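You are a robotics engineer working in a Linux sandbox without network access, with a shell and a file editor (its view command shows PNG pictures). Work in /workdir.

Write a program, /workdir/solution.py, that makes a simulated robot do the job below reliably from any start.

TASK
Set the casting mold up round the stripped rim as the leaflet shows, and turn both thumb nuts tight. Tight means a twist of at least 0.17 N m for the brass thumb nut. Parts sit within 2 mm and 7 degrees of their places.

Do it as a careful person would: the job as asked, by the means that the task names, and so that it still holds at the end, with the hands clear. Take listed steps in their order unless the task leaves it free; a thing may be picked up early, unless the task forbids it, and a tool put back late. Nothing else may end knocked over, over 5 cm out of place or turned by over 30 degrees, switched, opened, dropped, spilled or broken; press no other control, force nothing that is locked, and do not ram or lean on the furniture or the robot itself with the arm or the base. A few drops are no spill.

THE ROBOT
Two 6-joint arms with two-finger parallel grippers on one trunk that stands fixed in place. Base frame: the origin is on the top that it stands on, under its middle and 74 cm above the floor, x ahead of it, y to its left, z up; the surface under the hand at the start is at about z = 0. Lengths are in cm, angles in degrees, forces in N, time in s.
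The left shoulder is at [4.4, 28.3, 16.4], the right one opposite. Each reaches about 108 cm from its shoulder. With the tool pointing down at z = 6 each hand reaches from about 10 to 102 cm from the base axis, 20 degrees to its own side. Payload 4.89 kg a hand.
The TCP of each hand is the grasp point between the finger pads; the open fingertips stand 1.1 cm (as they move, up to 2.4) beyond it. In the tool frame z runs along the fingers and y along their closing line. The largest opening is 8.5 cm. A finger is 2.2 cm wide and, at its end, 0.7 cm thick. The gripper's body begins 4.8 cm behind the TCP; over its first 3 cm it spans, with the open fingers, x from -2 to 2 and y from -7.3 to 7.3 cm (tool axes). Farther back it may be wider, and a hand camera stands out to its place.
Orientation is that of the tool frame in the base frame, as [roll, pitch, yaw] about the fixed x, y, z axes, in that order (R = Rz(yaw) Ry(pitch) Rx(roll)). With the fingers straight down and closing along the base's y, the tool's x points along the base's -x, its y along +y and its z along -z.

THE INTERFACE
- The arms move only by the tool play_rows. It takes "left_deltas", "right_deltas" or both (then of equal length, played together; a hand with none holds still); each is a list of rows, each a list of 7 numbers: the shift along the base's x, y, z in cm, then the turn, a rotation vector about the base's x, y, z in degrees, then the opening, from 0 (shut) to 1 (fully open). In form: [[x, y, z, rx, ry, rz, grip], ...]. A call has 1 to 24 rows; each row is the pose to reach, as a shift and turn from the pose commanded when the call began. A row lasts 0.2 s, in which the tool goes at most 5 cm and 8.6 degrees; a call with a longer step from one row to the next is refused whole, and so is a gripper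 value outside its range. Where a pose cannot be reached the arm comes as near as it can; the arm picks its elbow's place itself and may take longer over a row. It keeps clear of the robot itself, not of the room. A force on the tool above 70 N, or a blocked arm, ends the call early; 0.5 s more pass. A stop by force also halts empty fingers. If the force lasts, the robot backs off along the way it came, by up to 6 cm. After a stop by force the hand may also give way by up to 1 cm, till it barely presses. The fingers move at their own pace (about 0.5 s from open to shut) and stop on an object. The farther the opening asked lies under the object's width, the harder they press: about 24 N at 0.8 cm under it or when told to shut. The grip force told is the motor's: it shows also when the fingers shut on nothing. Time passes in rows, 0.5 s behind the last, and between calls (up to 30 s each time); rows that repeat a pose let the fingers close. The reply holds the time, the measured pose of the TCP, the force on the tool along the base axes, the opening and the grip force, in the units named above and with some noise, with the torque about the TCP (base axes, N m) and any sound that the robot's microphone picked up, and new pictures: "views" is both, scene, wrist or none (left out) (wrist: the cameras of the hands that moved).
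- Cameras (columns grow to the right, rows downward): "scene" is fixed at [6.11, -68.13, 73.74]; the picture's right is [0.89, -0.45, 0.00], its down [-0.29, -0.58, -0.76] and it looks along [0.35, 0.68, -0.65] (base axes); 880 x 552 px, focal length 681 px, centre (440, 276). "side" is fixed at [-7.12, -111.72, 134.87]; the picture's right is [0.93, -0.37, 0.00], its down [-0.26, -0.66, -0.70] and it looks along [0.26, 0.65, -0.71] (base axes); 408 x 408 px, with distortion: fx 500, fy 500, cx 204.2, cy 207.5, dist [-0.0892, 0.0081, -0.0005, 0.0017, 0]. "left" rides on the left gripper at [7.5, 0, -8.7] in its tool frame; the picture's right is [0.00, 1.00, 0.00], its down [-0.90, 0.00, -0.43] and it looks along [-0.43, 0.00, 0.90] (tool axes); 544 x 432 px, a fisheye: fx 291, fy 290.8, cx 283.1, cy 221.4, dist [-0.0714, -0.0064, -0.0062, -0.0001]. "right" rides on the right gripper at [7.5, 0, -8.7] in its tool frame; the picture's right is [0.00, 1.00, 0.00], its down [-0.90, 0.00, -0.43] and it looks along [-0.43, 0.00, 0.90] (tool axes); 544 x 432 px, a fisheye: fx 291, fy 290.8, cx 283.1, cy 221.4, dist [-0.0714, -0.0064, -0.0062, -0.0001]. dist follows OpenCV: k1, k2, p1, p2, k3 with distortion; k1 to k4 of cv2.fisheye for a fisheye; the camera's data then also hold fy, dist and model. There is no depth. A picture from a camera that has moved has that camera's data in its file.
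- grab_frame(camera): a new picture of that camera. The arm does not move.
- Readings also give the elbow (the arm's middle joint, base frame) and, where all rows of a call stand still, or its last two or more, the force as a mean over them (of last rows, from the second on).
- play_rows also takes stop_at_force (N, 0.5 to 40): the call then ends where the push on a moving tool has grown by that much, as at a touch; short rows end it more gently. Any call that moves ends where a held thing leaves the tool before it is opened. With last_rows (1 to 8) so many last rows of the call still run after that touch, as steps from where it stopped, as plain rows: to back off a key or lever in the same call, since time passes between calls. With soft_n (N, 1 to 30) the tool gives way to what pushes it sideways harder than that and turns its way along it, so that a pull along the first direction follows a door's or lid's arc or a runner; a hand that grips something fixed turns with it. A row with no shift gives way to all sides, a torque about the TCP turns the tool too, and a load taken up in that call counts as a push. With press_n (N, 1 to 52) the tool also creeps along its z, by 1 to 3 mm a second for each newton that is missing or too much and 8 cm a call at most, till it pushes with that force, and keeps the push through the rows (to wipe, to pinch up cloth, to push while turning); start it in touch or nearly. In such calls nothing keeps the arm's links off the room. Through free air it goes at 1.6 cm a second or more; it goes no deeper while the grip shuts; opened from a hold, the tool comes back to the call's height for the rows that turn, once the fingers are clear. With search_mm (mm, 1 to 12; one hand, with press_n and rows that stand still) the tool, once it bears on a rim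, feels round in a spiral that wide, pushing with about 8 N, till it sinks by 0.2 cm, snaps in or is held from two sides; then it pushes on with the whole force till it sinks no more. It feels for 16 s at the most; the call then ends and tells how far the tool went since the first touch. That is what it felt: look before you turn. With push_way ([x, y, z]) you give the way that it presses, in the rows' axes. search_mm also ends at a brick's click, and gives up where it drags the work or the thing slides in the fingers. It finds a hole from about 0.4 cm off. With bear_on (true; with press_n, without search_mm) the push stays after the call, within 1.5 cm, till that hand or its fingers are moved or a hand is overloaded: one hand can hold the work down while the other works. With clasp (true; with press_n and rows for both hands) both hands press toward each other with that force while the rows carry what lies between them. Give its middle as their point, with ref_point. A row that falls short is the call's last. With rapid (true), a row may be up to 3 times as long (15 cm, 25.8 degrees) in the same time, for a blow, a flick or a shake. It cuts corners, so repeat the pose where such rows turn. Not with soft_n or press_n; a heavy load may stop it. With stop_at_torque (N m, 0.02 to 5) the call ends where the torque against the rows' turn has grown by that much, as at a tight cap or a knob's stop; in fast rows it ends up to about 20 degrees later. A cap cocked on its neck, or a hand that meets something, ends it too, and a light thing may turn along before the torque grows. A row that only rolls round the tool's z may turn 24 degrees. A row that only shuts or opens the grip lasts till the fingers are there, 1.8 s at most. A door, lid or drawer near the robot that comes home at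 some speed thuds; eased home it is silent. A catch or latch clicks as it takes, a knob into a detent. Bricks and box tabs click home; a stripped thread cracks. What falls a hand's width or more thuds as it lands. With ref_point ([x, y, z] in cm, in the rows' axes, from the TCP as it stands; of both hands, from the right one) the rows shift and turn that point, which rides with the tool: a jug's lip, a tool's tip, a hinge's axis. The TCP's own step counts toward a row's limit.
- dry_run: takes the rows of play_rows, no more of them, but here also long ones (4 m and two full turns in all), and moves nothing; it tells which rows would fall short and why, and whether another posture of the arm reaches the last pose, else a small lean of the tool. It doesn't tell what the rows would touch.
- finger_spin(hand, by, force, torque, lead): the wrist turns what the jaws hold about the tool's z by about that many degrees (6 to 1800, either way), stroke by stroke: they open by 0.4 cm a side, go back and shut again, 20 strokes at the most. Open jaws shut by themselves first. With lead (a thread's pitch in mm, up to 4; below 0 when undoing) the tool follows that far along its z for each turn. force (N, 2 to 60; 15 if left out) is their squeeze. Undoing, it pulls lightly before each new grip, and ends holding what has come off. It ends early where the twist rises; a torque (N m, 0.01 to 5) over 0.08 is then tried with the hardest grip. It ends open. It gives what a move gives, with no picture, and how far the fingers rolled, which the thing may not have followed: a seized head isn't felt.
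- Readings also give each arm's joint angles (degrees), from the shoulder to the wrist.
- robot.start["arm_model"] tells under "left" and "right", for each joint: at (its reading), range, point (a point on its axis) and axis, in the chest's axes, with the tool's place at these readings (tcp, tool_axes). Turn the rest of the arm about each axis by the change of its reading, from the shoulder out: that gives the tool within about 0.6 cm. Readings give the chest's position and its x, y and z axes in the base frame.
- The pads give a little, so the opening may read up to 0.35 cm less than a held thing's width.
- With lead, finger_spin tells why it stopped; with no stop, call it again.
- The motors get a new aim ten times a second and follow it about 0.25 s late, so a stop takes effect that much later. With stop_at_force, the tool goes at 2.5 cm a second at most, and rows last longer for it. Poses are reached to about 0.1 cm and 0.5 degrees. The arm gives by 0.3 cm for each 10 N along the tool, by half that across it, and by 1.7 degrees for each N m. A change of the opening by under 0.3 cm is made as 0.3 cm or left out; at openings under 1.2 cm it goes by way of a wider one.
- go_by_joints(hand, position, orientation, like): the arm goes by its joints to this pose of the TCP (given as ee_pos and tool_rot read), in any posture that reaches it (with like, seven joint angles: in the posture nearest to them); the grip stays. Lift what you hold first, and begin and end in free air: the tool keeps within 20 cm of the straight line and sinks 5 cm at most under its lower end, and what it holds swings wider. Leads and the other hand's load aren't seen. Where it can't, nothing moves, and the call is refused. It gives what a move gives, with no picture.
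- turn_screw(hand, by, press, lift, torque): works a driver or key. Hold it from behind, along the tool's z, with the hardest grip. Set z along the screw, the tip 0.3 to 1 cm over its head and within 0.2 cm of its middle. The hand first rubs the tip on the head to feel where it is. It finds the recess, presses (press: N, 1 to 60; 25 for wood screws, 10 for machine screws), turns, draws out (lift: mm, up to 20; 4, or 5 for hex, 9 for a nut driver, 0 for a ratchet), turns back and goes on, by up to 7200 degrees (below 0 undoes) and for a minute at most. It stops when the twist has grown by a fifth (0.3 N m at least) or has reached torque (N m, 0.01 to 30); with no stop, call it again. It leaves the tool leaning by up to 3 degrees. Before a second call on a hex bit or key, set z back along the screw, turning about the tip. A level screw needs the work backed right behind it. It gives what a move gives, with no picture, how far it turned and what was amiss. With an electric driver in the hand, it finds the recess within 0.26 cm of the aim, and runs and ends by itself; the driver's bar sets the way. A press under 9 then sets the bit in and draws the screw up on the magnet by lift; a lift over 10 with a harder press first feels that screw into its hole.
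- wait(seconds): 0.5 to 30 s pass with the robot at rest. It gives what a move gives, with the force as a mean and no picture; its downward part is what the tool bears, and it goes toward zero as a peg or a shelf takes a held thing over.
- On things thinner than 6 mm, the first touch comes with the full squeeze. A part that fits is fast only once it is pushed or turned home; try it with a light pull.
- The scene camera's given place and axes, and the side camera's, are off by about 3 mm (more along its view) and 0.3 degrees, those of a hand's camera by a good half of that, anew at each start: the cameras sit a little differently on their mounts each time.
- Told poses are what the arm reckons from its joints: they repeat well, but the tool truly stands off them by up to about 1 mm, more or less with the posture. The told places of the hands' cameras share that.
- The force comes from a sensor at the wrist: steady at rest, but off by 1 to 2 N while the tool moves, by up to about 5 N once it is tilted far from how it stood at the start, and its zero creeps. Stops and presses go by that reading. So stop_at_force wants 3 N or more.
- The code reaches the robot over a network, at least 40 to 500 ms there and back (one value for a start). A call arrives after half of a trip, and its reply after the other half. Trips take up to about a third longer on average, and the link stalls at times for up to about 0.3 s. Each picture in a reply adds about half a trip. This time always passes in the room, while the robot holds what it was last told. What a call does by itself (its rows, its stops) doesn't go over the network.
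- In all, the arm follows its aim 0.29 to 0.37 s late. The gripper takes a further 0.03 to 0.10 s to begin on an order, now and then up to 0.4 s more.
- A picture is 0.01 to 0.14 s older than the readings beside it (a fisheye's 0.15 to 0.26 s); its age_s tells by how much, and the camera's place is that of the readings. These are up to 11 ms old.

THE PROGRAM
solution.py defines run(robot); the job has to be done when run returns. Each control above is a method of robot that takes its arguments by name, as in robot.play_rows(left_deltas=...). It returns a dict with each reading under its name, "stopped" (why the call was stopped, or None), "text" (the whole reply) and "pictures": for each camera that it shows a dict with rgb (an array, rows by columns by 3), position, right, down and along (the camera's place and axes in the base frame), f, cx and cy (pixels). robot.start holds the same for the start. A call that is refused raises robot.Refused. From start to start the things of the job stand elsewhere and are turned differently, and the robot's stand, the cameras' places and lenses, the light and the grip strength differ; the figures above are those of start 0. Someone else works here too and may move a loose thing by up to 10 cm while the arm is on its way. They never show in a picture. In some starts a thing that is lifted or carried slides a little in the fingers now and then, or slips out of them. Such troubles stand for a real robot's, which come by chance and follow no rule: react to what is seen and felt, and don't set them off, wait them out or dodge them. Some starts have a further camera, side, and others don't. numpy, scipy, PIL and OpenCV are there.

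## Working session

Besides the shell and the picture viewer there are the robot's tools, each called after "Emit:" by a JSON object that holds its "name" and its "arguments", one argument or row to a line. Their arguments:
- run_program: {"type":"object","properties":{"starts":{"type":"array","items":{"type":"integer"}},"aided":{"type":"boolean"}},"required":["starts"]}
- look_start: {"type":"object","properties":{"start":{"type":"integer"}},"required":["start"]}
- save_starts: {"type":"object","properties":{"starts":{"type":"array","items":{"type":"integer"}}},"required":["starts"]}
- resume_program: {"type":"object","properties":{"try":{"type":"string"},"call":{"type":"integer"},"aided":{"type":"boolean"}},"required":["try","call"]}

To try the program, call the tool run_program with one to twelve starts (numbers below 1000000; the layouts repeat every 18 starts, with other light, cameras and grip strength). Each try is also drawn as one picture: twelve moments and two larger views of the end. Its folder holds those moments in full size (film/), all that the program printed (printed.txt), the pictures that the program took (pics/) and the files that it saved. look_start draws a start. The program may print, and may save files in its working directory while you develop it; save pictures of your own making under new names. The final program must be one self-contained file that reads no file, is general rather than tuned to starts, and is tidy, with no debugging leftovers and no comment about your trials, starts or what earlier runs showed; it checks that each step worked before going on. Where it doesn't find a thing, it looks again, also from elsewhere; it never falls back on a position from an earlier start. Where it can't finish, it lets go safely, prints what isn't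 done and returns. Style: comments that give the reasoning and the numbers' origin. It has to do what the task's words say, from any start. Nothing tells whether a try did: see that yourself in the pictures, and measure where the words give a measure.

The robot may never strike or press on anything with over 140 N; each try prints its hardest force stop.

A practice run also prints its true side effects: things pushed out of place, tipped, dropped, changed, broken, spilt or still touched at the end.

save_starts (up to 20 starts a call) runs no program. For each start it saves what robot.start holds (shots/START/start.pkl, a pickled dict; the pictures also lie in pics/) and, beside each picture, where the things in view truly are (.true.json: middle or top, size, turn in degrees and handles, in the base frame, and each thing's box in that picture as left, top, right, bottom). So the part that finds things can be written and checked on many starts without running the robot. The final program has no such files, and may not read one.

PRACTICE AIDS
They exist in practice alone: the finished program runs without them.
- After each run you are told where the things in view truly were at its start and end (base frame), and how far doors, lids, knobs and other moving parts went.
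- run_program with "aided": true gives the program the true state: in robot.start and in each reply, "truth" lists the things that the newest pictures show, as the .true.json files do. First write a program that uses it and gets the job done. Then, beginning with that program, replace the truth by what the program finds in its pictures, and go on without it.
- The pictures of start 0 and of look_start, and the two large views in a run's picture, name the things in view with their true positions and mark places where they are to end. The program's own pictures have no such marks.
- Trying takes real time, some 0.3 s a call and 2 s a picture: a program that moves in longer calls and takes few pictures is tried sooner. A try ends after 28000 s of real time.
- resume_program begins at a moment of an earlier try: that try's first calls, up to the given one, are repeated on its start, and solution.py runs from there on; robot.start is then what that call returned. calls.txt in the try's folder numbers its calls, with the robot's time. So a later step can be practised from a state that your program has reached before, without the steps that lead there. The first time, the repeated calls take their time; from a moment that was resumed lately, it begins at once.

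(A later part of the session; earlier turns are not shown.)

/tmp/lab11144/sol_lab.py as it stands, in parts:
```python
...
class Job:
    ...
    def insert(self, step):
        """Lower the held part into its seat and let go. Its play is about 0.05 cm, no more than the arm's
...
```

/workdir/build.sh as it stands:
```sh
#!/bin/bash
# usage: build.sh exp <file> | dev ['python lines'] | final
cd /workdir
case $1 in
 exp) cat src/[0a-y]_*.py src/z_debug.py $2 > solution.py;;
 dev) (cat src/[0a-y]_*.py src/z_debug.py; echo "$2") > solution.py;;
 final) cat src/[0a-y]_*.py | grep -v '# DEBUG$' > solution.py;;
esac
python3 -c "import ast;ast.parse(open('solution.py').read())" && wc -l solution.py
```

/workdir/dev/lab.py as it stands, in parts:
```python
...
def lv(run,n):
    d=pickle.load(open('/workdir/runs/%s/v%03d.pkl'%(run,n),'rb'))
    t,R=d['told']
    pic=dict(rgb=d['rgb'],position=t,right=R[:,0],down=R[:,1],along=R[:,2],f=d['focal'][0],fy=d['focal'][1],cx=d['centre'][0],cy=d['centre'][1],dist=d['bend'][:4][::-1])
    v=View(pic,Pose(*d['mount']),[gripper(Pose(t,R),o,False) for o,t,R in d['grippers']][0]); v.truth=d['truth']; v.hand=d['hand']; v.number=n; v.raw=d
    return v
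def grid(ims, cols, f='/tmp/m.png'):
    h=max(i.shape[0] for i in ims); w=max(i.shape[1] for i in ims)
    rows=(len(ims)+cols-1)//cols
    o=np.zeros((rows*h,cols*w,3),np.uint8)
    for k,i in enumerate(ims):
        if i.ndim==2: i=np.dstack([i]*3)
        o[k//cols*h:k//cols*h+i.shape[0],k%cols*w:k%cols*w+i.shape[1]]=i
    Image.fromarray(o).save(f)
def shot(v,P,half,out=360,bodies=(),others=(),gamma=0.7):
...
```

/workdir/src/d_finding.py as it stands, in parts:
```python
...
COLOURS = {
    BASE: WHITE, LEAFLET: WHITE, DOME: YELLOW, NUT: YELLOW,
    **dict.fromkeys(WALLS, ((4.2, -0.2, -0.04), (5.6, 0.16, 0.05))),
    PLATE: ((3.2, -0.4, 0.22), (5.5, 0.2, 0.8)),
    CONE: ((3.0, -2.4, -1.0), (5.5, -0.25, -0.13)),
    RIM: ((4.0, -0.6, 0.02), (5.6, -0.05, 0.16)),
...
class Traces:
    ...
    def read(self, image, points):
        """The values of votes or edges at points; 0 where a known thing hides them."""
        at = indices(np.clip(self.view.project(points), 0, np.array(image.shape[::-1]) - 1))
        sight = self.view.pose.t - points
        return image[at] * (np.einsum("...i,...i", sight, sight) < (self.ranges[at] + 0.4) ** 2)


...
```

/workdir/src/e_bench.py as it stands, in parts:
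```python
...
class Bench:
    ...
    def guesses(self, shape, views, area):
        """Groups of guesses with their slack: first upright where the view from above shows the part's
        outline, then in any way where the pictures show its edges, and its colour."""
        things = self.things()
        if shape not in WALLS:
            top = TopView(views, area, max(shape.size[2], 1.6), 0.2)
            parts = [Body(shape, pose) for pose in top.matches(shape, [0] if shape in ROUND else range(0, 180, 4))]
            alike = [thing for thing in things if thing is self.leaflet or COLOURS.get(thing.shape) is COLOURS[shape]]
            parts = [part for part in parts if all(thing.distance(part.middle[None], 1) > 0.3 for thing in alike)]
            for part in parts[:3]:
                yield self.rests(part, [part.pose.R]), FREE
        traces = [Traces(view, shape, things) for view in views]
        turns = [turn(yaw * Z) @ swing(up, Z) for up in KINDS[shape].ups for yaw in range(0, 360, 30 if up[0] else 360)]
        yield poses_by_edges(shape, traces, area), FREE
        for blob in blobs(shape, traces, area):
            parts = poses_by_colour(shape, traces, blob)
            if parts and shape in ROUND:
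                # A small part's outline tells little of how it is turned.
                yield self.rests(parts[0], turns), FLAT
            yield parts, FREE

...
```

```bash
cd /workdir; python3 - <<'E'
import sys; sys.path.insert(0,'dev')
p='src/e_bench.py'; s=open(p).read()
a='''            alike = [thing for thing in things if thing is self.leaflet or COLOURS.get(thing.shape) is COLOURS[shape]]
'''
b='''            # The leaflet's drawings, the pale stand and things of the same colour would match as well.
            alike = [thing for thing in things
                     if thing in (self.leaflet, self.stand) or COLOURS.get(thing.shape) is COLOURS[shape]]
'''
assert a in s
s=s.replace(a,b).rstrip('\n')+'\n'
open(p,'w').write(s)
E
grep -n "class Body" -A12 src/a_geometry.py | head -30; head -3 src/f_hands.py | cat -A | head -3; tail -3 src/d_finding.py | cat -A | tail -3; grep -n "log_walls" src/*; cat dev/m05.py | head -60
```

```text
227:class Body:
228-    """A shape at a pose."""
229-
230-    def __init__(self, shape, pose):
231-        self.shape, self.pose = shape, pose
232-
233-    @property
234-    def middle(self):
235-        return self.pose(self.shape.middle)
236-
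237-    def points(self):
238-        return self.pose(self.shape.cloud)
239-
# ---------------------------------------------------------------------------$
# The hands$
# ---------------------------------------------------------------------------$
    return np.min([solid.distance(points) for solid in b.shape.solids], 0).max()$
$
$
src/z_debug.py:80:def log_walls(shares):  # DEBUG
from lab import *
from multiprocessing import Pool
import time
CONFIG['keep']=1; CONFIG['quiet']=1
RUNS=[os.path.basename(d) for p in ('021','022','026','027','028','033','034') for d in sorted(glob.glob('/workdir/runs/%s_start*'%p))]
def truth(run):
    k=int(run.split('start')[1])%18; T={}
    for f in glob.glob('/workdir/shots/%d/pics/*.true.json'%k):
        for t in json.load(open(f))['things']:
            if NAMES.get(t['name']) not in (None,'BASE','STAND'): T[(t['name'],tuple(t['centre']))]=t
    return list(T.values())
def cached(run):
    f='/tmp/sv_%s.pkl'%run
    if not os.path.exists(f):
        b,views,mount=first_survey(run)
        ns=types.SimpleNamespace
        pickle.dump(dump_state(ns(bench=b,hand=ns(name='left',mount=mount,aim=Pose(),opening=8),idle=ns(name='right',mount=None,aim=Pose(),opening=8),load=None,twisted={})),open(f,'wb'))
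    d=pickle.load(open(f,'rb')); b=Bench(); load_bench(b,d); m=Pose(*d['hands']['left'][0])
    return b,[pv(run,n,m) for n in names(run)[:7]]
def job(run):
    b,vs=cached(run); GUESSES.clear(); t0=time.time()
    b.find_parts(vs); out=[]
    for t in truth(run):
        sh=SHAPES[NAMES[t['name']]]; c=np.array(t['centre'])
        p=min((p for p in b.loose if p.shape is sh),key=lambda p:apart(p.middle,c),default=None)
        g=[g for g in GUESSES if p and g[5].shape is sh and apart(g[5].middle,p.middle)<0.01]
        bad=p is None or apart(p.middle,c)>0.7
        if bad or sh is RIM or (g and g[-1][1]<0.56): out.append(('!!' if bad else '')+NAMES[t['name']][:3]+(' %.2f'%g[-1][1] if g else '')+(' t%.0f/%.0f'%(p.pose.tilt,t['tilt']) if p and (t['tilt'] or p.pose.tilt>5) else '')+(' %s/%s'%(p and p.middle.round(1),c) if bad else ''))
    print(run,'L%d'%(int(run.split('start')[1])%18),'t%.0f'%(time.time()-t0),len(GUESSES),' '.join(out),flush=True)
if __name__=='__main__':
    runs=[r for r in RUNS if len(sys.argv)<2 or str(int(r.split('start')[1])%18) in sys.argv[1].split(',')]
    Pool(2).map(job,runs,1)
```

```bash
cd /workdir; printf '\n\n' >> src/e_bench.py; tail -4 src/e_bench.py | cat -A | cut -c1-60; ./build.sh dev; cd dev; time python3 m05.py 3,12 2>&1 | tail -20
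```

```text
            elif part or colour_share(views, seat, self.thin
                self.placed[step] = pose$
$
$
2093 solution.py
027_start102 L12 t10 24 RIM 0.89 t168/14
022_start39 L3 t11 20 RIM 0.61 t0/14
028_start57 L3 t11 24 RIM 0.71 t0/14
033_start66 L12 t11 24 RIM 0.95 t167/14
034_start111 L3 t11 20 RIM 0.66 t0/14
real	0m33.573s
user	0m54.778s
sys	0m0.427s
```

Emit:
{"name": "run_program", "arguments": {
  "starts": [111,129,147,120],
  "aided": false
}}

```text
start 111: the program ran to its end; ended at 1013 s after 404 calls; force stops 0; side effects: none; picture: runs/035_start111/film.png
truly, at the start (base frame, cm): green pattern plate middle [44.3, 9.5, 1.5], turned -90.0 degrees; stripped master rim middle [16.9, 17.9, 1.3], turned -137.0 degrees; red pouring cone middle [27.2, -8.4, 2.2], turned -134.0 degrees; yellow register dome middle [35.5, 7.5, 1.4], turned 52.0 degrees; yellow register dome middle [16.0, 0.3, 0.8], turned -99.0 degrees; long mold wall middle [32.0, 17.5, 3.2], turned -90.0 degrees; short mold wall middle [25.2, 17.5, 3.2], turned -90.0 degrees; long mold wall middle [35.4, 17.5, 3.2], turned -90.0 degrees; short mold wall middle [28.6, 17.5, 3.2], turned -90.0 degrees; black clamp frame middle [33.0, -34.6, 1.0], turned -61.0 degrees; brass thumb nut middle [20.6, -9.0, 1.3], turned -157.0 degrees; brass thumb nut middle [27.1, -22.9, 1.3], turned -3.0 degrees; casting mold leaflet middle [60.9, -9.0, 13.9], turned -90.0 degrees; blue project board middle [44.8, -9.0, 0.3], turned -90.0 degrees; slotted wall stand middle [30.3, 17.5, 1.3], turned -90.0 degrees; mold base middle [38.3, -9.0, 4.4], turned -90.0 degrees
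truly, at the end (base frame, cm): green pattern plate middle [38.2, -8.9, 2.7], turned -89.0 degrees; stripped master rim middle [38.1, -8.5, 3.9], turned -47.0 degrees; red pouring cone middle [38.2, -12.0, 4.6], turned 94.0 degrees; yellow register dome middle [39.9, -5.7, 3.8], turned -169.0 degrees; yellow register dome middle [36.3, -5.7, 3.8], turned 7.0 degrees; long mold wall middle [34.9, -9.0, 4.0], turned -89.0 degrees; short mold wall middle [38.2, -14.3, 4.0], turned -179.0 degrees; long mold wall middle [41.5, -8.9, 4.0], turned -89.0 degrees; short mold wall middle [38.2, -3.7, 4.0], turned 0.0 degrees; black clamp frame middle [38.2, -9.0, 6.6], turned -89.0 degrees; brass thumb nut middle [38.1, -2.0, 7.7], turned 0.0 degrees; brass thumb nut middle [38.2, -16.0, 7.7], turned -17.0 degrees; teal club t-shirt middle [30.5, 44.1, 4.1], its own corners (two of the hem, then the upper outer ends) [[16.9, 48.5, 0.2], [30.5, 45.9, 0.1], [21.9, 36.4, 0.3], [23.5, 52.0, 0.1]], the middle of its top edge [44.4, 43.2, 0.9], 13% lying open; shipping label middle [25.5, -53.0, 7.5], turned -90.0 degrees; label feeder middle [28.1, -53.0, 3.8], turned -90.0 degrees; casting mold leaflet middle [60.9, -9.0, 13.9], turned -90.0 degrees
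truly, parts that move: brown carton left wall turns from 90 (shut) to 0 (open) degrees: 2 at the start, 2 to 2 on the way, 2 at the end; brown carton back bottom flap turns from 90 (shut) to 0 (open) degrees: 0 at the start, 0 to 0 on the way, 0 at the end; brown carton left top flap turns from 90 (shut) to 0 (open) degrees: 0 at the start, 0 to 0 on the way, 0 at the end; brown carton back wall turns from 90 (shut) to 0 (open) degrees: 178 at the start, 178 to 178 on the way, 178 at the end
nut: the fingers didn't get it
The mold is set up and both nuts are tight.

start 129: the program ran to its end; ended at 1038 s after 360 calls; force stops 0; side effects: none; picture: runs/035_start129/film.png
truly, at the start (base frame, cm): green pattern plate middle [44.3, 9.5, 1.5], turned -90.0 degrees; stripped master rim middle [16.9, 17.9, 1.3], turned -137.0 degrees; red pouring cone middle [27.2, -8.4, 2.2], turned -134.0 degrees; yellow register dome middle [35.5, 7.5, 1.4], turned 52.0 degrees; yellow register dome middle [16.0, 0.3, 0.8], turned -99.0 degrees; long mold wall middle [32.0, 17.5, 3.2], turned -90.0 degrees; short mold wall middle [25.2, 17.5, 3.2], turned -90.0 degrees; long mold wall middle [35.4, 17.5, 3.2], turned -90.0 degrees; short mold wall middle [28.6, 17.5, 3.2], turned -90.0 degrees; black clamp frame middle [33.0, -34.6, 1.0], turned -61.0 degrees; brass thumb nut middle [20.6, -9.0, 1.3], turned -157.0 degrees; brass thumb nut middle [27.1, -22.9, 1.3], turned -3.0 degrees; casting mold leaflet middle [60.9, -9.0, 13.9], turned -90.0 degrees; slotted wall stand middle [30.3, 17.5, 1.3], turned -90.0 degrees; blue project board middle [44.8, -9.0, 0.3], turned -90.0 degrees; mold base middle [38.3, -9.0, 4.4], turned -90.0 degrees
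truly, at the end (base frame, cm): green pattern plate middle [38.2, -9.0, 2.7], turned -90.0 degrees; stripped master rim middle [38.2, -8.6, 3.9], turned -57.0 degrees; red pouring cone middle [38.2, -12.1, 4.6], turned 91.0 degrees; yellow register dome middle [39.9, -5.8, 3.8], turned -166.0 degrees; yellow register dome middle [36.3, -5.8, 3.8], turned 11.0 degrees; long mold wall middle [34.9, -9.0, 4.0], turned -90.0 degrees; short mold wall middle [38.3, -14.2, 4.0], turned 180.0 degrees; long mold wall middle [41.5, -8.9, 4.0], turned -89.0 degrees; short mold wall middle [38.1, -3.6, 4.0], turned 0.0 degrees; black clamp frame middle [38.2, -8.9, 6.6], turned -90.0 degrees; brass thumb nut middle [38.2, -1.9, 7.7], turned 5.0 degrees; brass thumb nut middle [38.2, -15.9, 7.7], turned -52.0 degrees; teal club t-shirt middle [30.4, 44.1, 4.1], its own corners (two of the hem, then the upper outer ends) [[16.9, 48.5, 0.2], [30.5, 45.9, 0.1], [21.9, 36.4, 0.3], [23.5, 52.0, 0.1]], the middle of its top edge [44.4, 43.2, 0.9], 13% lying open; shipping label middle [25.5, -53.0, 7.5], turned -90.0 degrees; label feeder middle [28.1, -53.0, 3.8], turned -90.0 degrees; casting mold leaflet middle [60.9, -9.0, 13.9], turned -90.0 degrees
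truly, parts that move: brown carton back wall turns from 90 (shut) to 0 (open) degrees: 178 at the start, 178 to 178 on the way, 178 at the end; brown carton left wall turns from 90 (shut) to 0 (open) degrees: 2 at the start, 2 to 2 on the way, 2 at the end; brown carton back bottom flap turns from 90 (shut) to 0 (open) degrees: 0 at the start, 0 to 0 on the way, 0 at the end; brown carton left top flap turns from 90 (shut) to 0 (open) degrees: 0 at the start, 0 to 0 on the way, 0 at the end; brown carton front bottom flap turns from 90 (shut) to 0 (open) degrees: 0 at the start, 0 to 0 on the way, 0 at the end; brown carton left bottom flap turns from 90 (shut) to 0 (open) degrees: 0 at the start, 0 to 0 on the way, 0 at the end
The mold is set up and both nuts are tight.

start 147: the program ran to its end; ended at 1199 s after 388 calls; force stops 0; side effects: none; picture: runs/035_start147/film.png
truly, at the start (base frame, cm): green pattern plate middle [44.3, 9.5, 1.5], turned -90.0 degrees; stripped master rim middle [16.9, 17.9, 1.3], turned -137.0 degrees; red pouring cone middle [27.2, -8.4, 2.2], turned -134.0 degrees; yellow register dome middle [35.5, 7.5, 1.4], turned 52.0 degrees; yellow register dome middle [16.0, 0.3, 0.8], turned -99.0 degrees; long mold wall middle [32.0, 17.5, 3.2], turned -90.0 degrees; short mold wall middle [25.2, 17.5, 3.2], turned -90.0 degrees; long mold wall middle [35.4, 17.5, 3.2], turned -90.0 degrees; short mold wall middle [28.6, 17.5, 3.2], turned -90.0 degrees; black clamp frame middle [33.0, -34.6, 1.0], turned -61.0 degrees; brass thumb nut middle [20.6, -9.0, 1.3], turned -157.0 degrees; brass thumb nut middle [27.1, -22.9, 1.3], turned -3.0 degrees; casting mold leaflet middle [60.9, -9.0, 13.9],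 turned -90.0 degrees; blue project board middle [44.8, -9.0, 0.3], turned -90.0 degrees; mold base middle [38.3, -9.0, 4.4], turned -90.0 degrees; slotted wall stand middle [30.3, 17.5, 1.3], turned -90.0 degrees
truly, at the end (base frame, cm): green pattern plate middle [38.1, -9.0, 2.7], turned -90.0 degrees; stripped master rim middle [38.1, -8.6, 3.9], turned -107.0 degrees; red pouring cone middle [38.1, -12.1, 4.6], turned -111.0 degrees; yellow register dome middle [39.9, -5.8, 3.8], turned -173.0 degrees; yellow register dome middle [36.3, -5.8, 3.8], turned -163.0 degrees; long mold wall middle [34.8, -8.9, 4.0], turned -90.0 degrees; short mold wall middle [38.1, -14.2, 4.0], turned 0.0 degrees; long mold wall middle [41.4, -8.9, 4.0], turned -90.0 degrees; short mold wall middle [38.1, -3.6, 4.0], turned -180.0 degrees; black clamp frame middle [38.1, -8.9, 6.6], turned -90.0 degrees; brass thumb nut middle [38.1, -1.9, 7.7], turned -43.0 degrees; brass thumb nut middle [38.1, -15.9, 7.7], turned -138.0 degrees; teal club t-shirt middle [30.4, 44.1, 4.1], its own corners (two of the hem, then the upper outer ends) [[16.9, 48.5, 0.2], [30.5, 45.9, 0.1], [21.9, 36.4, 0.3], [23.5, 52.0, 0.1]], the middle of its top edge [44.4, 43.2, 0.9], 13% lying open; shipping label middle [25.5, -53.0, 7.5], turned -90.0 degrees; label feeder middle [28.1, -53.0, 3.8], turned -90.0 degrees; casting mold leaflet middle [60.9, -9.0, 13.9], turned -90.0 degrees
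truly, parts that move: brown carton back bottom flap turns from 90 (shut) to 0 (open) degrees: 0 at the start, 0 to 0 on the way, 0 at the end; brown carton front bottom flap turns from 90 (shut) to 0 (open) degrees: 0 at the start, 0 to 0 on the way, 0 at the end; brown carton left bottom flap turns from 90 (shut) to 0 (open) degrees: 0 at the start, 0 to 0 on the way, 0 at the end; brown carton back wall turns from 90 (shut) to 0 (open) degrees: 178 at the start, 178 to 178 on the way, 178 at the end; brown carton left top flap turns from 90 (shut) to 0 (open) degrees: 0 at the start, 0 to 0 on the way, 0 at the end
rim: it is not where it was seen
The mold is set up and both nuts are tight.

start 120: the program ran to its end; ended at 1039 s after 349 calls; force stops 0; side effects: none; picture: runs/035_start120/film.png
truly, at the start (base frame, cm): green pattern plate middle [44.3, 14.5, 1.5], turned -90.0 degrees; stripped master rim middle [16.9, -15.1, 1.3], turned 143.0 degrees; red pouring cone middle [25.2, -18.0, 2.2], turned 137.0 degrees; yellow register dome middle [30.5, -17.7, 1.4], turned -19.0 degrees; yellow register dome middle [24.1, -8.9, 1.4], turned -54.0 degrees; long mold wall middle [32.0, 22.5, 3.2], turned -90.0 degrees; short mold wall middle [25.2, 22.5, 3.2], turned -90.0 degrees; long mold wall middle [35.4, 22.5, 3.2], turned -90.0 degrees; short mold wall middle [28.6, 22.5, 3.2], turned -90.0 degrees; black clamp frame middle [42.8, -27.0, 1.0], turned -90.0 degrees; brass thumb nut middle [41.3, -16.3, 1.3], turned 100.0 degrees; brass thumb nut middle [18.0, -7.2, 1.3], turned -131.0 degrees; casting mold leaflet middle [60.9, -4.0, 13.9], turned -90.0 degrees; blue project board middle [44.8, -4.0, 0.3], turned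 -90.0 degrees; mold base middle [38.3, -4.0, 4.4], turned -90.0 degrees; slotted wall stand middle [30.3, 22.5, 1.3], turned -90.0 degrees
truly, at the end (base frame, cm): green pattern plate middle [38.2, -4.0, 2.7], turned -90.0 degrees; stripped master rim middle [38.2, -3.6, 3.9], turned -172.0 degrees; red pouring cone middle [38.2, -7.1, 4.6], turned 8.0 degrees; yellow register dome middle [36.4, -0.8, 3.8], turned 62.0 degrees; yellow register dome middle [40.0, -0.8, 3.8], turned 106.0 degrees; long mold wall middle [34.9, -4.0, 4.0], turned -89.0 degrees; short mold wall middle [38.2, -9.2, 4.0], turned 180.0 degrees; long mold wall middle [41.5, -4.0, 4.0], turned -90.0 degrees; short mold wall middle [38.1, 1.3, 4.0], turned 0.0 degrees; black clamp frame middle [38.2, -3.9, 6.6], turned -89.0 degrees; brass thumb nut middle [38.1, 3.1, 7.7], turned -102.0 degrees; brass thumb nut middle [38.2, -10.9, 7.7], turned 171.0 degrees; teal club t-shirt middle [30.4, 49.1, 4.1], its own corners (two of the hem, then the upper outer ends) [[16.9, 53.5, 0.2], [30.5, 50.9, 0.1], [21.9, 41.4, 0.3], [23.5, 57.0, 0.1]], the middle of its top edge [44.4, 48.2, 0.9], 13% lying open; shipping label middle [25.5, -48.0, 7.5], turned -90.0 degrees; label feeder middle [28.1, -48.0, 3.8], turned -90.0 degrees; carton leaflet middle [52.9, -77.0, 13.3], turned -90.0 degrees
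truly, parts that move: brown carton back bottom flap turns from 90 (shut) to 0 (open) degrees: 0 at the start, 0 to 0 on the way, 0 at the end; brown carton back wall turns from 90 (shut) to 0 (open) degrees: 178 at the start, 178 to 178 on the way, 178 at the end; brown carton front bottom flap turns from 90 (shut) to 0 (open) degrees: 0 at the start, 0 to 0 on the way, 0 at the end
plate: the fingers didn't get it
The mold is set up and both nuts are tight.
```

```bash
cd /workdir; cp -r src dev/src_bak_1055; cat dev/brief.sh; for s in 147 111 129; do echo == $s; grep -n -i -E "rim" runs/035_start$s/printed.txt | cut -c1-260 | head -24; done
```

```text
#!/bin/bash
# only the steps of a run that were not routine
bash /workdir/dev/sum.sh $1 | python3 -c "
import sys,re
for l in sys.stdin:
    l=l.rstrip()
    if l.startswith('---') or '<<' in l.replace('<<The mold is set up and both nuts are tight.>>','') or 'put(' in l or 'BASE' in l or 'False' in l or 'spin' in l or any(int(n)>4 for n in re.findall(r' F(\d+)',l)) or any(float(n)<0.7 for n in re.findall(r'F\d+\[[\d.]+/([\d.]+)',l)):
        if 'spin' in l and '<<n' not in l and 'put(' not in l: l=l.split(':')[0]+' '+l[l.index('spin'):].replace('spin','').replace('.0','').replace('<<The mold is set up and both nuts are tight.>>','')
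        print(l[:400])"
== 147
1:rim: it is not where it was seen
== 111
== 129
```

View /workdir/runs/035_start111/film.png

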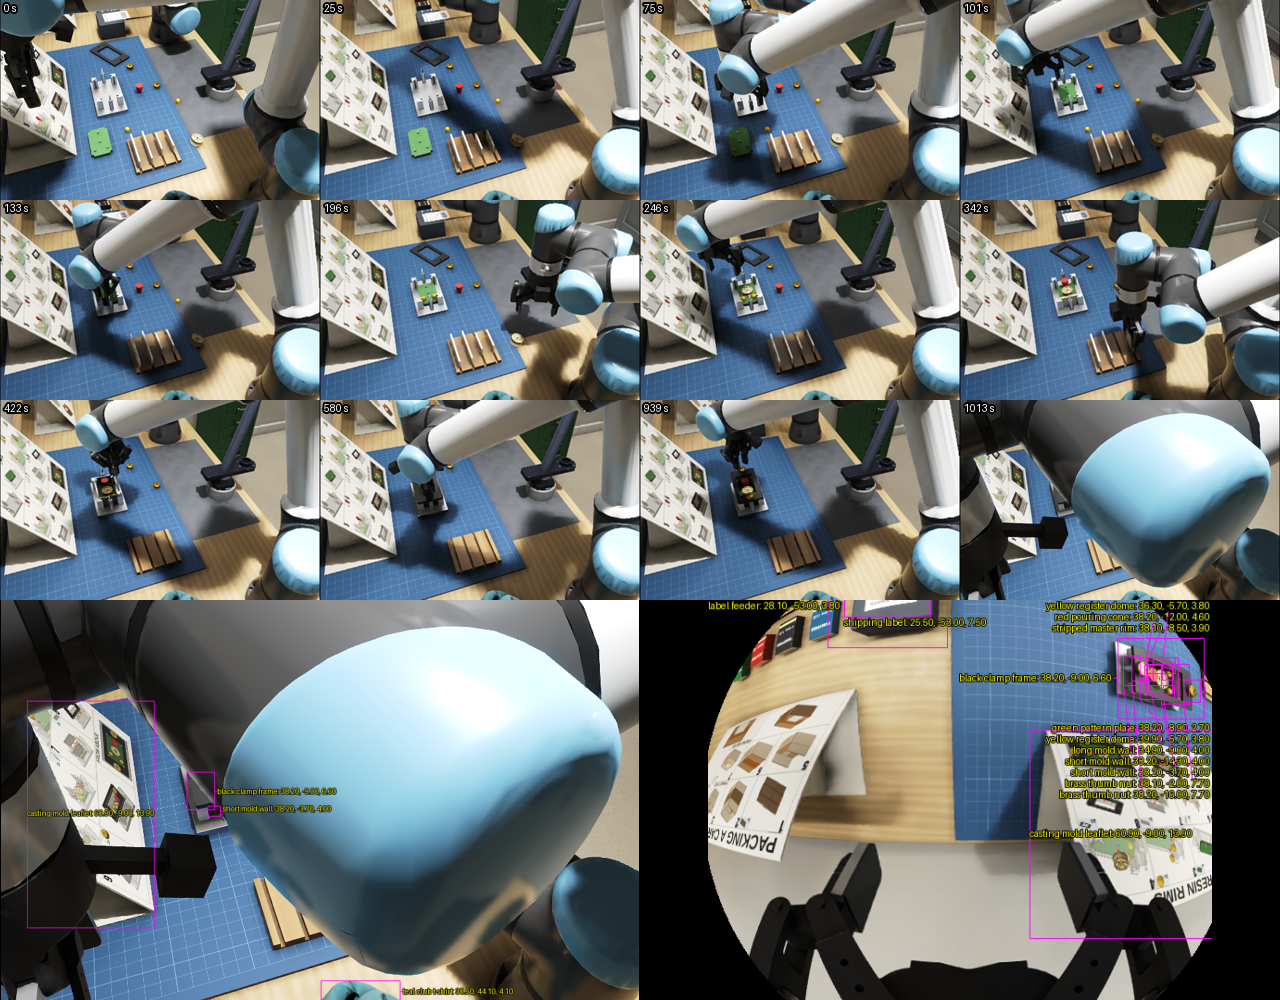

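```bash
cd /workdir; ls runs/035_start147 | head -20; bash dev/brief.sh 035 2>&1 | cut -c1-330
```

```text
calls.txt
film
film.png
log.txt
pics
printed.txt
solution.py
state_000.pkl
state_016.pkl
state_019.pkl
state_023.pkl
state_026.pkl
state_030.pkl
state_033.pkl
state_050.pkl
state_061.pkl
state_064.pkl
state_068.pkl
state_071.pkl
state_075.pkl
--- 035_start111
3 rim@33: F111[1.36/0.90free t14] at(17.1 17.9 0.5) L w3.43 up[0.0.1.] put(22.00 3.00) touch0.13 | F2[1.47/0.94 t0] at(22.0 3.0 0.7) L w3.48 hand[-0.07 0.09 -0.04] short0.12 | F2[1.47/0.91 t1] over0.13
10 nut@85 1050 1050 78T 0T | F2[1.34/0.86 t1] over08
11 nut@95: F2[1.37/0.91 t0] at(27.0 -22.9 0.6) L w1.43 <<nut: the fingers didn't get it>>
11 nut@98 1050 1050 78T 12T | F2[1.13/0.71 t178] at(38.2 -15.9 8.8) 0 0 0 0 | F2[1.32/0.86 t2] over02 0T 8T | F2[1.28/0.85 t1] over01 
--- 035_start120
0 plate@0: mount0.84 SURVEY F2[1.43/0.85 t0] at(44.2 14.4 0.6) L w5.04 <<plate: the fingers didn't get it>>
3 rim@39: F153[1.38/0.93free t14] at(17.0 -15.2 0.6) L w3.44 hand[-0.01 0.07 0.12] short0.04 | F2[1.44/0.91 t1] over0.15
10 nut@88 1050 1050 77T 450 20T | F2[1.31/0.81 t2] over08
11 nut@98 1050 1050 78T 450 0T | F2[1.30/0.83 t1] over01 
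--- 035_start129
3 rim@33: F129[1.36/0.89free t14] at(17.1 17.8 0.5) L w3.44 up[0.0.1.] put(22.00 3.00) touch0.08 | F2[1.49/0.94 t0] at(22.0 3.0 0.7) L w3.51 hand[ 0.09 -0.03 0.03] short0.66 SEARCH [-0.07 0.02 -0.07] short 0.07 True 3.51 | F2[1.44/0.90 t1] over0.15
7 long@64: F3[1.41/0.89 t0] at(35.5 17.4 1.0) L w0.47 hand[-0.07 0.04 0.32] short3.60 SEARCH [-0.01 -0.02 0.29] short -0.29 False 0.47 | F2[1.45/0.95 t1] over0.03
10 nut@85 1050 1050 80T 450 0T | F2[1.29/0.84 t2] over09
11 nut@95 1050 1050 86T 450 0T | F2[1.27/0.86 t2] over04 
--- 035_start147
0 plate@0: mount0.65 SURVEY F2[1.40/0.80 t0] at(44.2 9.5 0.4) L w5.92 hand[-0.01 -0.04 0.02] short-0.18 | F26[1.27/0.68 t1] over0.29
3 rim@33: mount0.82 F100[1.16/0.67free t109] F97[none: 1.26 0.77 col 0.99 bad 1 flat 0] F118[1.29/0.80free t43] F107[none: 1.29 0.81 col 0.96 bad 2 flat 0] <<rim: it is not where it was seen>>
3 rim@50: SURVEY F127[1.25/0.78free t14] at(17.1 17.9 0.6) R w3.44 hand[ 0. -0.01 -0. ] short0.71 SEARCH [-0.03 0.02 -0.12] short 0.12 True 3.44 | F2[1.48/0.92 t1] over0.15
10 nut@106 1050 1050 79T 450 1T | F2[1.26/0.80 t1] over09
11 nut@116 1050 1050 79T 450 20T | F2[1.37/0.86 t2] over0.10 
```

```bash
cd /workdir; grep -n -E "rim|RIM|flip" runs/035_start147/log.txt | cut -c1-240 | head -60; echo; grep -n -E "flip" runs/035_start111/log.txt | tail -14 | cut -c1-200; cat dev/lab.py | head -70
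```

```text
4:   LONG_WALL 35.4 17.5; LONG_WALL 32.0 17.5; SHORT_WALL 28.5 17.4; PLATE 44.3 9.5; FRAME 33.1 -34.6; CONE 27.2 -8.4; RIM 45.4 -49.8 t127; NUT 27.1 -22.8; NUT 20.7 -8.9; DOME 35.5 7.5; DOME 16.1 0.2
37:== 3 rim clock 190.9 view 33 cpu 102
39:  find 39 RIM guesses 100 ['1.16/0.67free t109']
40:  find 42 RIM guesses 97 ['none: 1.26 0.77 col 0.99 bad 1 flat 0']
41:  find 45 RIM guesses 118 ['1.29/0.80free t43', '1.29/0.80free t43']
42:  find 48 RIM guesses 107 ['none: 1.29 0.81 col 0.96 bad 2 flat 0']
43:rim: it is not where it was seen
44:== 3 rim clock 308.9 view 50 cpu 165
46:   LONG_WALL 35.4 17.5; LONG_WALL 31.9 17.4; SHORT_WALL 28.6 17.5; SHORT_WALL 25.2 17.5; FRAME 33.0 -34.7; CONE 27.2 -8.4; RIM 16.9 17.7; NUT 27.1 -22.9; NUT 20.6 -9.0
47:  find 58 RIM guesses 127 ['1.25/0.78free t14', '1.25/0.78free t14', '1.25/0.78free t14']
54:== 3 rim clock 421.6 view 61 cpu 225
56:  find 62 RIM guesses 2 ['1.48/0.92 t1', '1.48/0.92 t1']

import sys, pickle, glob, types, os
os.environ["OMP_NUM_THREADS"]=os.environ["OPENBLAS_NUM_THREADS"]="1"
sys.path.insert(0,'/workdir/dev')
from PIL import Image
_src=''.join(open(f).read() for f in sorted(glob.glob('/workdir/src/[a-y]_*.py')))+open('/workdir/src/z_debug.py').read()
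os.makedirs("/tmp/lab%d"%os.getpid(),exist_ok=True); open("/tmp/lab%d/sol_lab.py"%os.getpid(),"w").write(_src); sys.path.insert(0,"/tmp/lab%d"%os.getpid())
from sol_lab import *
import sol_lab as S
def lv(run,n):
    d=pickle.load(open('/workdir/runs/%s/v%03d.pkl'%(run,n),'rb'))
    t,R=d['told']
    pic=dict(rgb=d['rgb'],position=t,right=R[:,0],down=R[:,1],along=R[:,2],f=d['focal'][0],fy=d['focal'][1],cx=d['centre'][0],cy=d['centre'][1],dist=d['bend'][:4][::-1])
    v=View(pic,Pose(*d['mount']),[gripper(Pose(t,R),o,False) for o,t,R in d['grippers']][0]); v.truth=d['truth']; v.hand=d['hand']; v.number=n; v.raw=d
    return v
def grid(ims, cols, f='/tmp/m.png'):
    h=max(i.shape[0] for i in ims); w=max(i.shape[1] for i in ims)
    rows=(len(ims)+cols-1)//cols
    o=np.zeros((rows*h,cols*w,3),np.uint8)
    for k,i in enumerate(ims):
        if i.ndim==2: i=np.dstack([i]*3)
        o[k//cols*h:k//cols*h+i.shape[0],k%cols*w:k%cols*w+i.shape[1]]=i
    Image.fromarray(o).save(f)
def shot(v,P,half,out=360,bodies=(),others=(),gamma=0.7):
    q=v.project(np.array(P,float)); k=2*half/out
    M=np.array([[k,0,q[0]-half],[0,k,q[1]-half]])
    im=cv2.warpAffine(v.image,M,(out,out),flags=cv2.INTER_CUBIC|cv2.WARP_INVERSE_MAP)
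    im=np.ascontiguousarray((255*(np.clip(im,0,255)/255)**gamma).astype(np.uint8))
    for b in bodies:
        p,px,n=v.edges(b,[o for o in (*bodies,*others) if o is not b])
        if len(p)<1: continue
        off,st=v.nearest_edge(px,n,1.5)
        for a,o,s in zip(px,off,st):
            cv2.circle(im,tuple(((a-q+half)/k).round().astype(int).tolist()),1,(0,255,0) if abs(o)<0.8 and s>2.5 else (255,0,255),-1)
    cv2.putText(im,str(getattr(v,'number','')),(3,14),0,0.5,(255,255,255),1)
    return im

NAMES = {'green pattern plate': 'PLATE', 'stripped master rim': 'RIM', 'red pouring cone': 'CONE', 'yellow register dome': 'DOME', 'long mold wall': 'LONG_WALL',
        'short mold wall': 'SHORT_WALL', 'black clamp frame': 'FRAME', 'brass thumb nut': 'NUT', 'mold base': 'BASE', 'slotted wall stand': 'STAND'}
def survey(start, run='006'):
    vs=[]; truth=[]
    for k in range(3):
        for h in ('left','right'):
            d=pickle.load(open('/workdir/runs/%s_start%d/s%d_%s.pkl'%(run,start,k,h),'rb'))
            r=d['reading'] if 'reading' in d else d
            g=[gripper(Pose(r[n+'_ee_pos'],Rotation.from_euler('xyz',r[n+'_tool_rot'],degrees=True).as_matrix()),r[n+'_width'],False) for n in (h,)][0]
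            vs.append(View(d,Pose(),g)); vs[-1].hand=h
            for t in d['truth']:
                if not any(t['name']==u['name'] and np.linalg.norm(np.array(t['centre'])-u['centre'])<0.5 for u in truth): truth.append(t)
    return vs,truth

import json
_CAM = Pose((7.5, 0, -8.75), np.array([[0, 1, 0], [-np.cos(np.radians(25.4)), 0, -np.sin(np.radians(25.4))], [-np.sin(np.radians(25.4)), 0, np.cos(np.radians(25.4))]]).T)
def pv(run, name, mount=Pose(), width=8.53):
    """a view from the pics/ folder of any try"""
    d = json.load(open('/workdir/runs/%s/pics/%s.json' % (run, name))); d['rgb'] = np.array(Image.open('/workdir/runs/%s/pics/%s.png' % (run, name)).convert('RGB'))
    axes = Rotation.from_matrix(np.array([d["right"], d["down"], d["along"]]).T).as_matrix()
    v = View(d, mount, gripper(Pose(d['position'], axes) @ _CAM.inv(), width, False)); v.number = int(name[:3]); v.hand = name[4:]
    return v
def names(run):
    return [f.split('/')[-1][:-5] for f in sorted(glob.glob('/workdir/runs/%s/pics/*.json' % run)) if not f.split('/')[-1].startswith('000')]
def calib(views, bench):
    base, others, mount = Body(BASE, bench.base.pose), bench.things(bench.base), Pose()
    for k in range(1, 6):
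        for v in views[:k]: v.pose = v.told @ mount
        base.pose = levelled(base.pose).at_height(BOARD_THICK)
        mount = mount @ fit(views[:k], [base], [FLAT * (1, 1, 0.02, 1, 1, 1)], others, WIDE, view_slack=ARM, mount_slack=MOUNT)
    return mount
def first_survey(run):
    """bench with fixtures, calibrated survey views, mount"""
    ns = names(run); views = [pv(run, n) for n in ns[:7]]; b = Bench(); b.find_fixtures(views)
```

```bash
cd /workdir/dev; cat > m20.py <<'E'
from lab import *
run='035_start147'
ims=[shot(lv(run,n),(16.9,17.9,1.3),40,300,gamma=1) for n in (1,2,3,4)]+[shot(lv(run,n),(45,-49,1.3),110,300,gamma=1) for n in (39,42,45,48)]
grid(ims,4)
E
python3 m20.py; sed -n 1,12p ../runs/035_start147/log.txt | cut -c1-250; tail -25 ../runs/035_start111/log.txt | cut -c1-200; sed -n 1,90p ../src/z_debug.py | cut -c1-220
```

```text
== 0 plate clock None view 0 cpu 0
mount left (0.14 0.08 0.11 | -0.5 -0.0 -0.1) (38.27 -8.98 0.60 | -0.2 -0.0 -90.0) 0.65
bench base (38.28 -8.98 0.57 | 0.0 -0.1 -89.9) stand (30.26 17.50 0.50 | 0.0 -0.1 90.1) leaflet (51.40 -8.60 0.60 | 0.0 0.0 0.0) board x 18.0
   LONG_WALL 35.4 17.5; LONG_WALL 32.0 17.5; SHORT_WALL 28.5 17.4; PLATE 44.3 9.5; FRAME 33.1 -34.6; CONE 27.2 -8.4; RIM 45.4 -49.8 t127; NUT 27.1 -22.8; NUT 20.7 -8.9; DOME 35.5 7.5; DOME 16.1 0.2
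  find 13 PLATE guesses 2 ['1.40/0.80 t0', '1.36/0.85free t1']
  part (44.25 9.49 0.44 | -0.1 0.0 -90.0) over seat inf
  grip left (44.25 9.47 2.64 | 179.9 -0.2 90.1) width 5.9 5.92 [0.6 0.3 0.2] up None
  in hand 16 [-0.01 -0.04  0.02] tilt 0.2 ['154/221', '111/230', '81/230', '108/230']
  base 16 (38.28 -8.97 0.58 | -0.1 -0.1 -90.0) 0.72
  down [ 0.01 -0.03  0.18] short -0.18 (38.29 -8.98 3.82 | 179.8 -0.2 90.1)
== 0 plate clock 112.2 view 16 cpu 92
  base 17 (38.30 -8.98 0.57 | -0.1 -0.1 -89.9) 0.73
  find 106 NUT guesses 2 ['1.40/0.90 t1', '1.39/0.89 t2']
  part (38.24 -15.96 7.66 | 0.5 -1.8 -89.4) over seat 0.66
  spin 1050.0 None (38.23 -15.93 10.02 | -179.9 -0.7 -19.0) 3.77
  spin 1050.0 None (38.24 -15.95 9.82 | -179.8 0.6 -18.8) 3.77
  spin 78.0 the twist at the wrist rose to the torque asked for (38.22 -15.95 9.80 | 180.0 0.1 38.2) 3.72
  spin 12.0 the twist at the wrist rose to the torque asked for (38.22 -15.94 9.79 | 180.0 0.2 118.4) 3.72
== 11 nut clock 927.6 view 108 cpu 70
  base 109 (38.10 -8.93 0.63 | -0.0 0.0 -89.5) 0.82
  find 109 NUT guesses 2 ['1.13/0.71 t178', '1.11/0.70 t178']
  part (38.17 -15.95 8.84 | -178.3 -0.8 -89.5) over seat inf
  spin 0.0 the jaws are shut, and hold nothing (38.12 -15.93 11.62 | 180.0 0.1 130.8) 0.0
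  spin 0.0 the jaws are shut, and hold nothing (38.12 -15.93 11.62 | 180.0 0.1 130.8) 0.0
  spin 0.0 the jaws are shut, and hold nothing (38.23 -15.96 11.60 | 180.0 0.1 130.8) 0.0
  spin 0.0 the jaws are shut, and hold nothing (38.17 -15.89 11.62 | 179.9 -0.3 130.4) 0.0
== 11 nut clock 953.0 view 111 cpu 71
  base 112 (38.09 -8.92 0.64 | -0.0 0.0 -89.5) 0.82
  find 112 NUT guesses 2 ['1.32/0.86 t2', '1.31/0.86 t1']
  part (38.20 -15.97 7.05 | 1.8 -1.4 -89.5) over seat 0.02
  spin 0.0 the twist at the wrist rose to the torque asked for (38.18 -15.86 9.83 | 180.0 -0.1 119.4) 3.72
  spin 8.0 the twist at the wrist rose to the torque asked for (38.20 -15.95 9.82 | 180.0 -0.1 114.6) 3.77
== 11 nut clock 994.3 view 114 cpu 72
  base 115 (38.11 -8.94 0.67 | -0.0 -0.1 -89.6) 0.84
  find 115 NUT guesses 2 ['1.28/0.85 t1', '1.27/0.83 t1']
  part (38.19 -15.97 7.06 | 0.9 -1.1 -89.6) over seat 0.01
The mold is set up and both nuts are tight.


import os, pickle, time, warnings; warnings.simplefilter('ignore', UserWarning)  # DEBUG
LOG = {"n": 0, "calls": 0, "t0": time.process_time(), "last": ""}  # DEBUG
CONFIG = {}  # DEBUG
def log(*a): print(*a, flush=True, file=open("log.txt", "a") if CONFIG.get("file") else None)  # DEBUG
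def log_call(hand, control, arguments, reply):  # DEBUG
    if control == "dry_run":  # DEBUG
        if "fall short" in reply["text"]: print("   dry", hand.name, np.round(list(arguments.values())[0][-1], 0), reply["text"][:200].replace("\n", " "), file=open("trace.txt", "a"))  # DEBUG
        return  # DEBUG
    LOG["calls"] += 1; LOG["clock"] = reply["clock"]; LOG["last"] = " ".join(arguments)  # DEBUG
    with open("trace.txt", "a") as f: print(LOG["calls"], reply["clock"], hand.name, control, {k: (len(v) if "deltas" in k else v) for k, v in arguments.items()}, show(hand.pose), hand.width, hand.read("contact_force"), 
def log_view(hand, view):  # DEBUG
    LOG["n"] += 1; view.number = LOG["n"]; m = hand.mount or Pose()  # DEBUG
    pickle.dump(dict(rgb=view.image.astype(np.uint8), told=(view.told.t, view.told.R), mount=(m.t, m.R), hand=hand.name, grippers=[(hand.width, hand.pose.t, hand.pose.R)], truth=hand.readings.get("truth"), focal=view.foc
def show(p):  # DEBUG
    return "(%.2f %.2f %.2f | %.1f %.1f %.1f)" % (*p.t, *Rotation.from_matrix(p.R).as_euler("xyz", degrees=True))  # DEBUG
SHAPES = {k: v for k, v in dict(globals()).items() if isinstance(v, Shape)}  # DEBUG
def shape_name(s): return next((k for k, v in SHAPES.items() if v is s), None)  # DEBUG
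def log_bench(b):  # DEBUG
    log("bench base", show(b.base.pose), "stand", b.stand and show(b.stand.pose), "leaflet", b.leaflet and show(b.leaflet.pose), "board x %.1f" % b.board.points()[:, 0].min())  # DEBUG
    log("  ", "; ".join("%s %.1f %.1f" % (shape_name(p.shape), *p.middle[:2]) + (" t%.0f" % p.pose.tilt) * bool(p.pose.tilt > 5) for p in b.loose))  # DEBUG
    if CONFIG.get("survey only"): raise Stop  # DEBUG
GUESSES = []  # DEBUG
def log_guess(part, *a): GUESSES.append((*a, part))  # DEBUG
def log_fits(shape, views, fits):  # DEBUG
    if len(views) < 5 and not CONFIG.get("quiet"):  # DEBUG
        best = sorted(GUESSES, key=lambda g: -g[0])[:1]  # DEBUG
        log("  find", views[0].number, shape_name(shape), "guesses", len(GUESSES), ["%.2f/%.2f%s t%.0f" % (f.merit, f.share, "free" * (f.slack is FREE), f.part.pose.tilt) for f in sorted(fits, key=lambda f: -f.merit)[:3]
    if not CONFIG.get("keep"): GUESSES.clear()  # DEBUG
def dump_state(job):  # DEBUG
    b = job.bench; P = lambda p: p and (p.t, p.R); B = lambda x: x and (shape_name(x.shape), P(x.pose))  # DEBUG
    return dict(hand=job.hand.name, hands={h.name: (P(h.mount), P(h.aim), h.opening) for h in (job.hand, job.idle)}, board=b.board and b.board.shape.solids[0].points[:8], leaflet=B(b.leaflet), base=B(b.base), stand=B(b.s
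def load_bench(b, d):  # DEBUG
    B = lambda x: x and Body(SHAPES[x[0]], Pose(*x[1]))  # DEBUG
    b.board = block(d["board"][:4, :2], -1, BOARD_THICK, 0.5); b.stale = d.get("stale", False)  # DEBUG
    b.sides = surroundings(b.board)  # DEBUG
    b.leaflet, b.base, b.stand, b.loose = B(d["leaflet"]), B(d["base"]), B(d["stand"]), [B(x) for x in d["loose"]]  # DEBUG
    b.placed = {k: Pose(*p) for k, p in d["placed"].items()} if isinstance(d["placed"], dict) else {k: Pose(*p) for k, (s, p) in enumerate(d["placed"])}  # DEBUG
def load_state(job, d):  # DEBUG
    if job.hand.name != d["hand"]: job.hand, job.idle = job.idle, job.hand  # DEBUG
    for h in (job.hand, job.idle):  # DEBUG
        m, a, h.opening = d["hands"][h.name]; h.mount, h.aim = m and Pose(*m), Pose(*a)  # DEBUG
    load_bench(job.bench, d); job.twisted = d.get("twisted", {})  # DEBUG
    if d["load"]: job.bench.loose.append(Body(SHAPES[d["load"][0]], job.hand.pose @ Pose(*d["load"][1])))  # DEBUG
def log_step(job, step, what):  # DEBUG
    if step >= CONFIG.get("last", 99) or LOG.get("clock", 0) > CONFIG.get("limit", 2600): raise Stop  # DEBUG
    log("==", step, what, "clock", LOG.get("clock"), "view", LOG["n"], "cpu %.0f" % (time.process_time() - LOG["t0"]))  # DEBUG
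    pickle.dump(dump_state(job), open("state_%03d.pkl" % LOG["n"], "wb"))  # DEBUG
def log_start(job):  # DEBUG
    if CONFIG.get("state"): load_state(job, pickle.load(open(CONFIG["state"], "rb")))  # DEBUG
    start = int("".join(c for c in os.getcwd().split("start")[-1] if c.isdigit()) or 0)  # DEBUG
    drops = list(CONFIG.get("drops", {}).get(start, ())); rng = np.random.default_rng(start); line_up = job.line_up  # DEBUG
    def dropping(step, yaw):  # DEBUG
        if step not in drops: return line_up(step, yaw)  # DEBUG
        drops.remove(step); hand = job.hand; grip = hand.opening  # DEBUG
        a, _, _, b, c = job.route(job.tool_at(step, yaw).shifted(Z * (KINDS[job.load.shape].entry + 1.2))); hand.move(a)  # DEBUG
        poses = hand.way(a, b, 4.2)[:22]; cut = int(rng.uniform(*CONFIG.get("cut", (0.3, 1.0))) * len(poses)); rows = hand.rows((poses + poses[-1:] * 2)[:cut + 3])  # DEBUG
        for r in rows[hand.name + "_deltas"][cut:]: r[6] = min(1, (job.hold.width + 0.8) / FULL_OPEN)  # DEBUG
        hand.call("play_rows", **rows); hand.aim = hand.pose; log("  INJECTED DROP at", show(hand.pose)); job.hold = job.hold._replace(width=-5)  # DEBUG
        raise Trouble("dropped on purpose")  # DEBUG
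    job.line_up = dropping  # DEBUG
def log_end(job):  # DEBUG
    hand = job.hand  # DEBUG
    for step in (10, 11) if CONFIG.get("undo") and len(job.bench.placed) == 12 else ():  # DEBUG
        at = job.bench.seat(step).pose.t + Z * (0.45 + fingertip(2.4)); grasp = Pose(at, pointing(hand.bearing(at))); hand.opening = 3.4  # DEBUG
        hand.move(*job.route(grasp.shifted(2.5 * Z)), settle=1); hand.feel((grasp, 0.3))  # DEBUG
        def torque(): return np.array([hand.call("wait", seconds=0.5) and hand.read("ft_torque")[2] for _ in range(5)])  # DEBUG
        zero = torque(); log("UNDO zero", zero.round(3)); zero = zero.mean(); hand.set_opening(0)  # DEBUG
        def state():  # DEBUG
            hand.move(hand.aim, settle=1, picture=True); t = hand.readings.get("truth") or []  # DEBUG
            nut = min((x for x in t if "nut" in x["name"]), key=lambda x: apart(np.array(x["centre"]), at), default={}); base = next((x for x in t if "mold base" in x["name"]), {})  # DEBUG
            T = torque(); return "%.1f: T%.3f+-%.3f nut %s base %s" % (wrap(yaw_and_lean(hand.pose.R)[0] - yaw_and_lean(grasp.R)[0]), T.mean() - zero, T.std(), nut.get("yaw"), base.get("yaw"))  # DEBUG
        log("UNDO", step, "force", hand.read("grip_force"), state())  # DEBUG
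        for a in CONFIG["undo"][step - 10]:  # DEBUG
            hand.move(grasp.turned(turn(a * Z), at)); log("UNDO   ", a, state())  # DEBUG
        hand.set_opening(3.6); hand.move(hand.aim.shifted(4 * Z))  # DEBUG
def log_flip(shape, ways, merits):  # DEBUG
    if CONFIG.get("flips"): log("    flip", shape_name(shape), [(int(w.pose.tilt), round(float(w.points()[:, 2].min()), 2), round(float(m), 1)) for w, m in zip(ways, merits)])  # DEBUG
def log_walls(shares):  # DEBUG
    if CONFIG.get("walls"): print("%.2f/%.2f" % tuple(shares), end=" ")  # DEBUG
class Stop(Exception): pass  # DEBUG
plain_look = Hand.look  # DEBUG
def logged_look(self, *goals): view = plain_look(self, *goals); log_view(self, view); return view  # DEBUG
Hand.look = logged_look  # DEBUG
whole_run = run  # DEBUG
def run(robot):  # DEBUG
    CONFIG["file"] = 1; globals()["print"] = lambda *a, _p=print, **k: (_p(*a, **k), k or log(*a))  # DEBUG
    try: whole_run(robot)  # DEBUG
    except Stop: print("STOPPED BY DEBUG LIMIT")  # DEBUG
```

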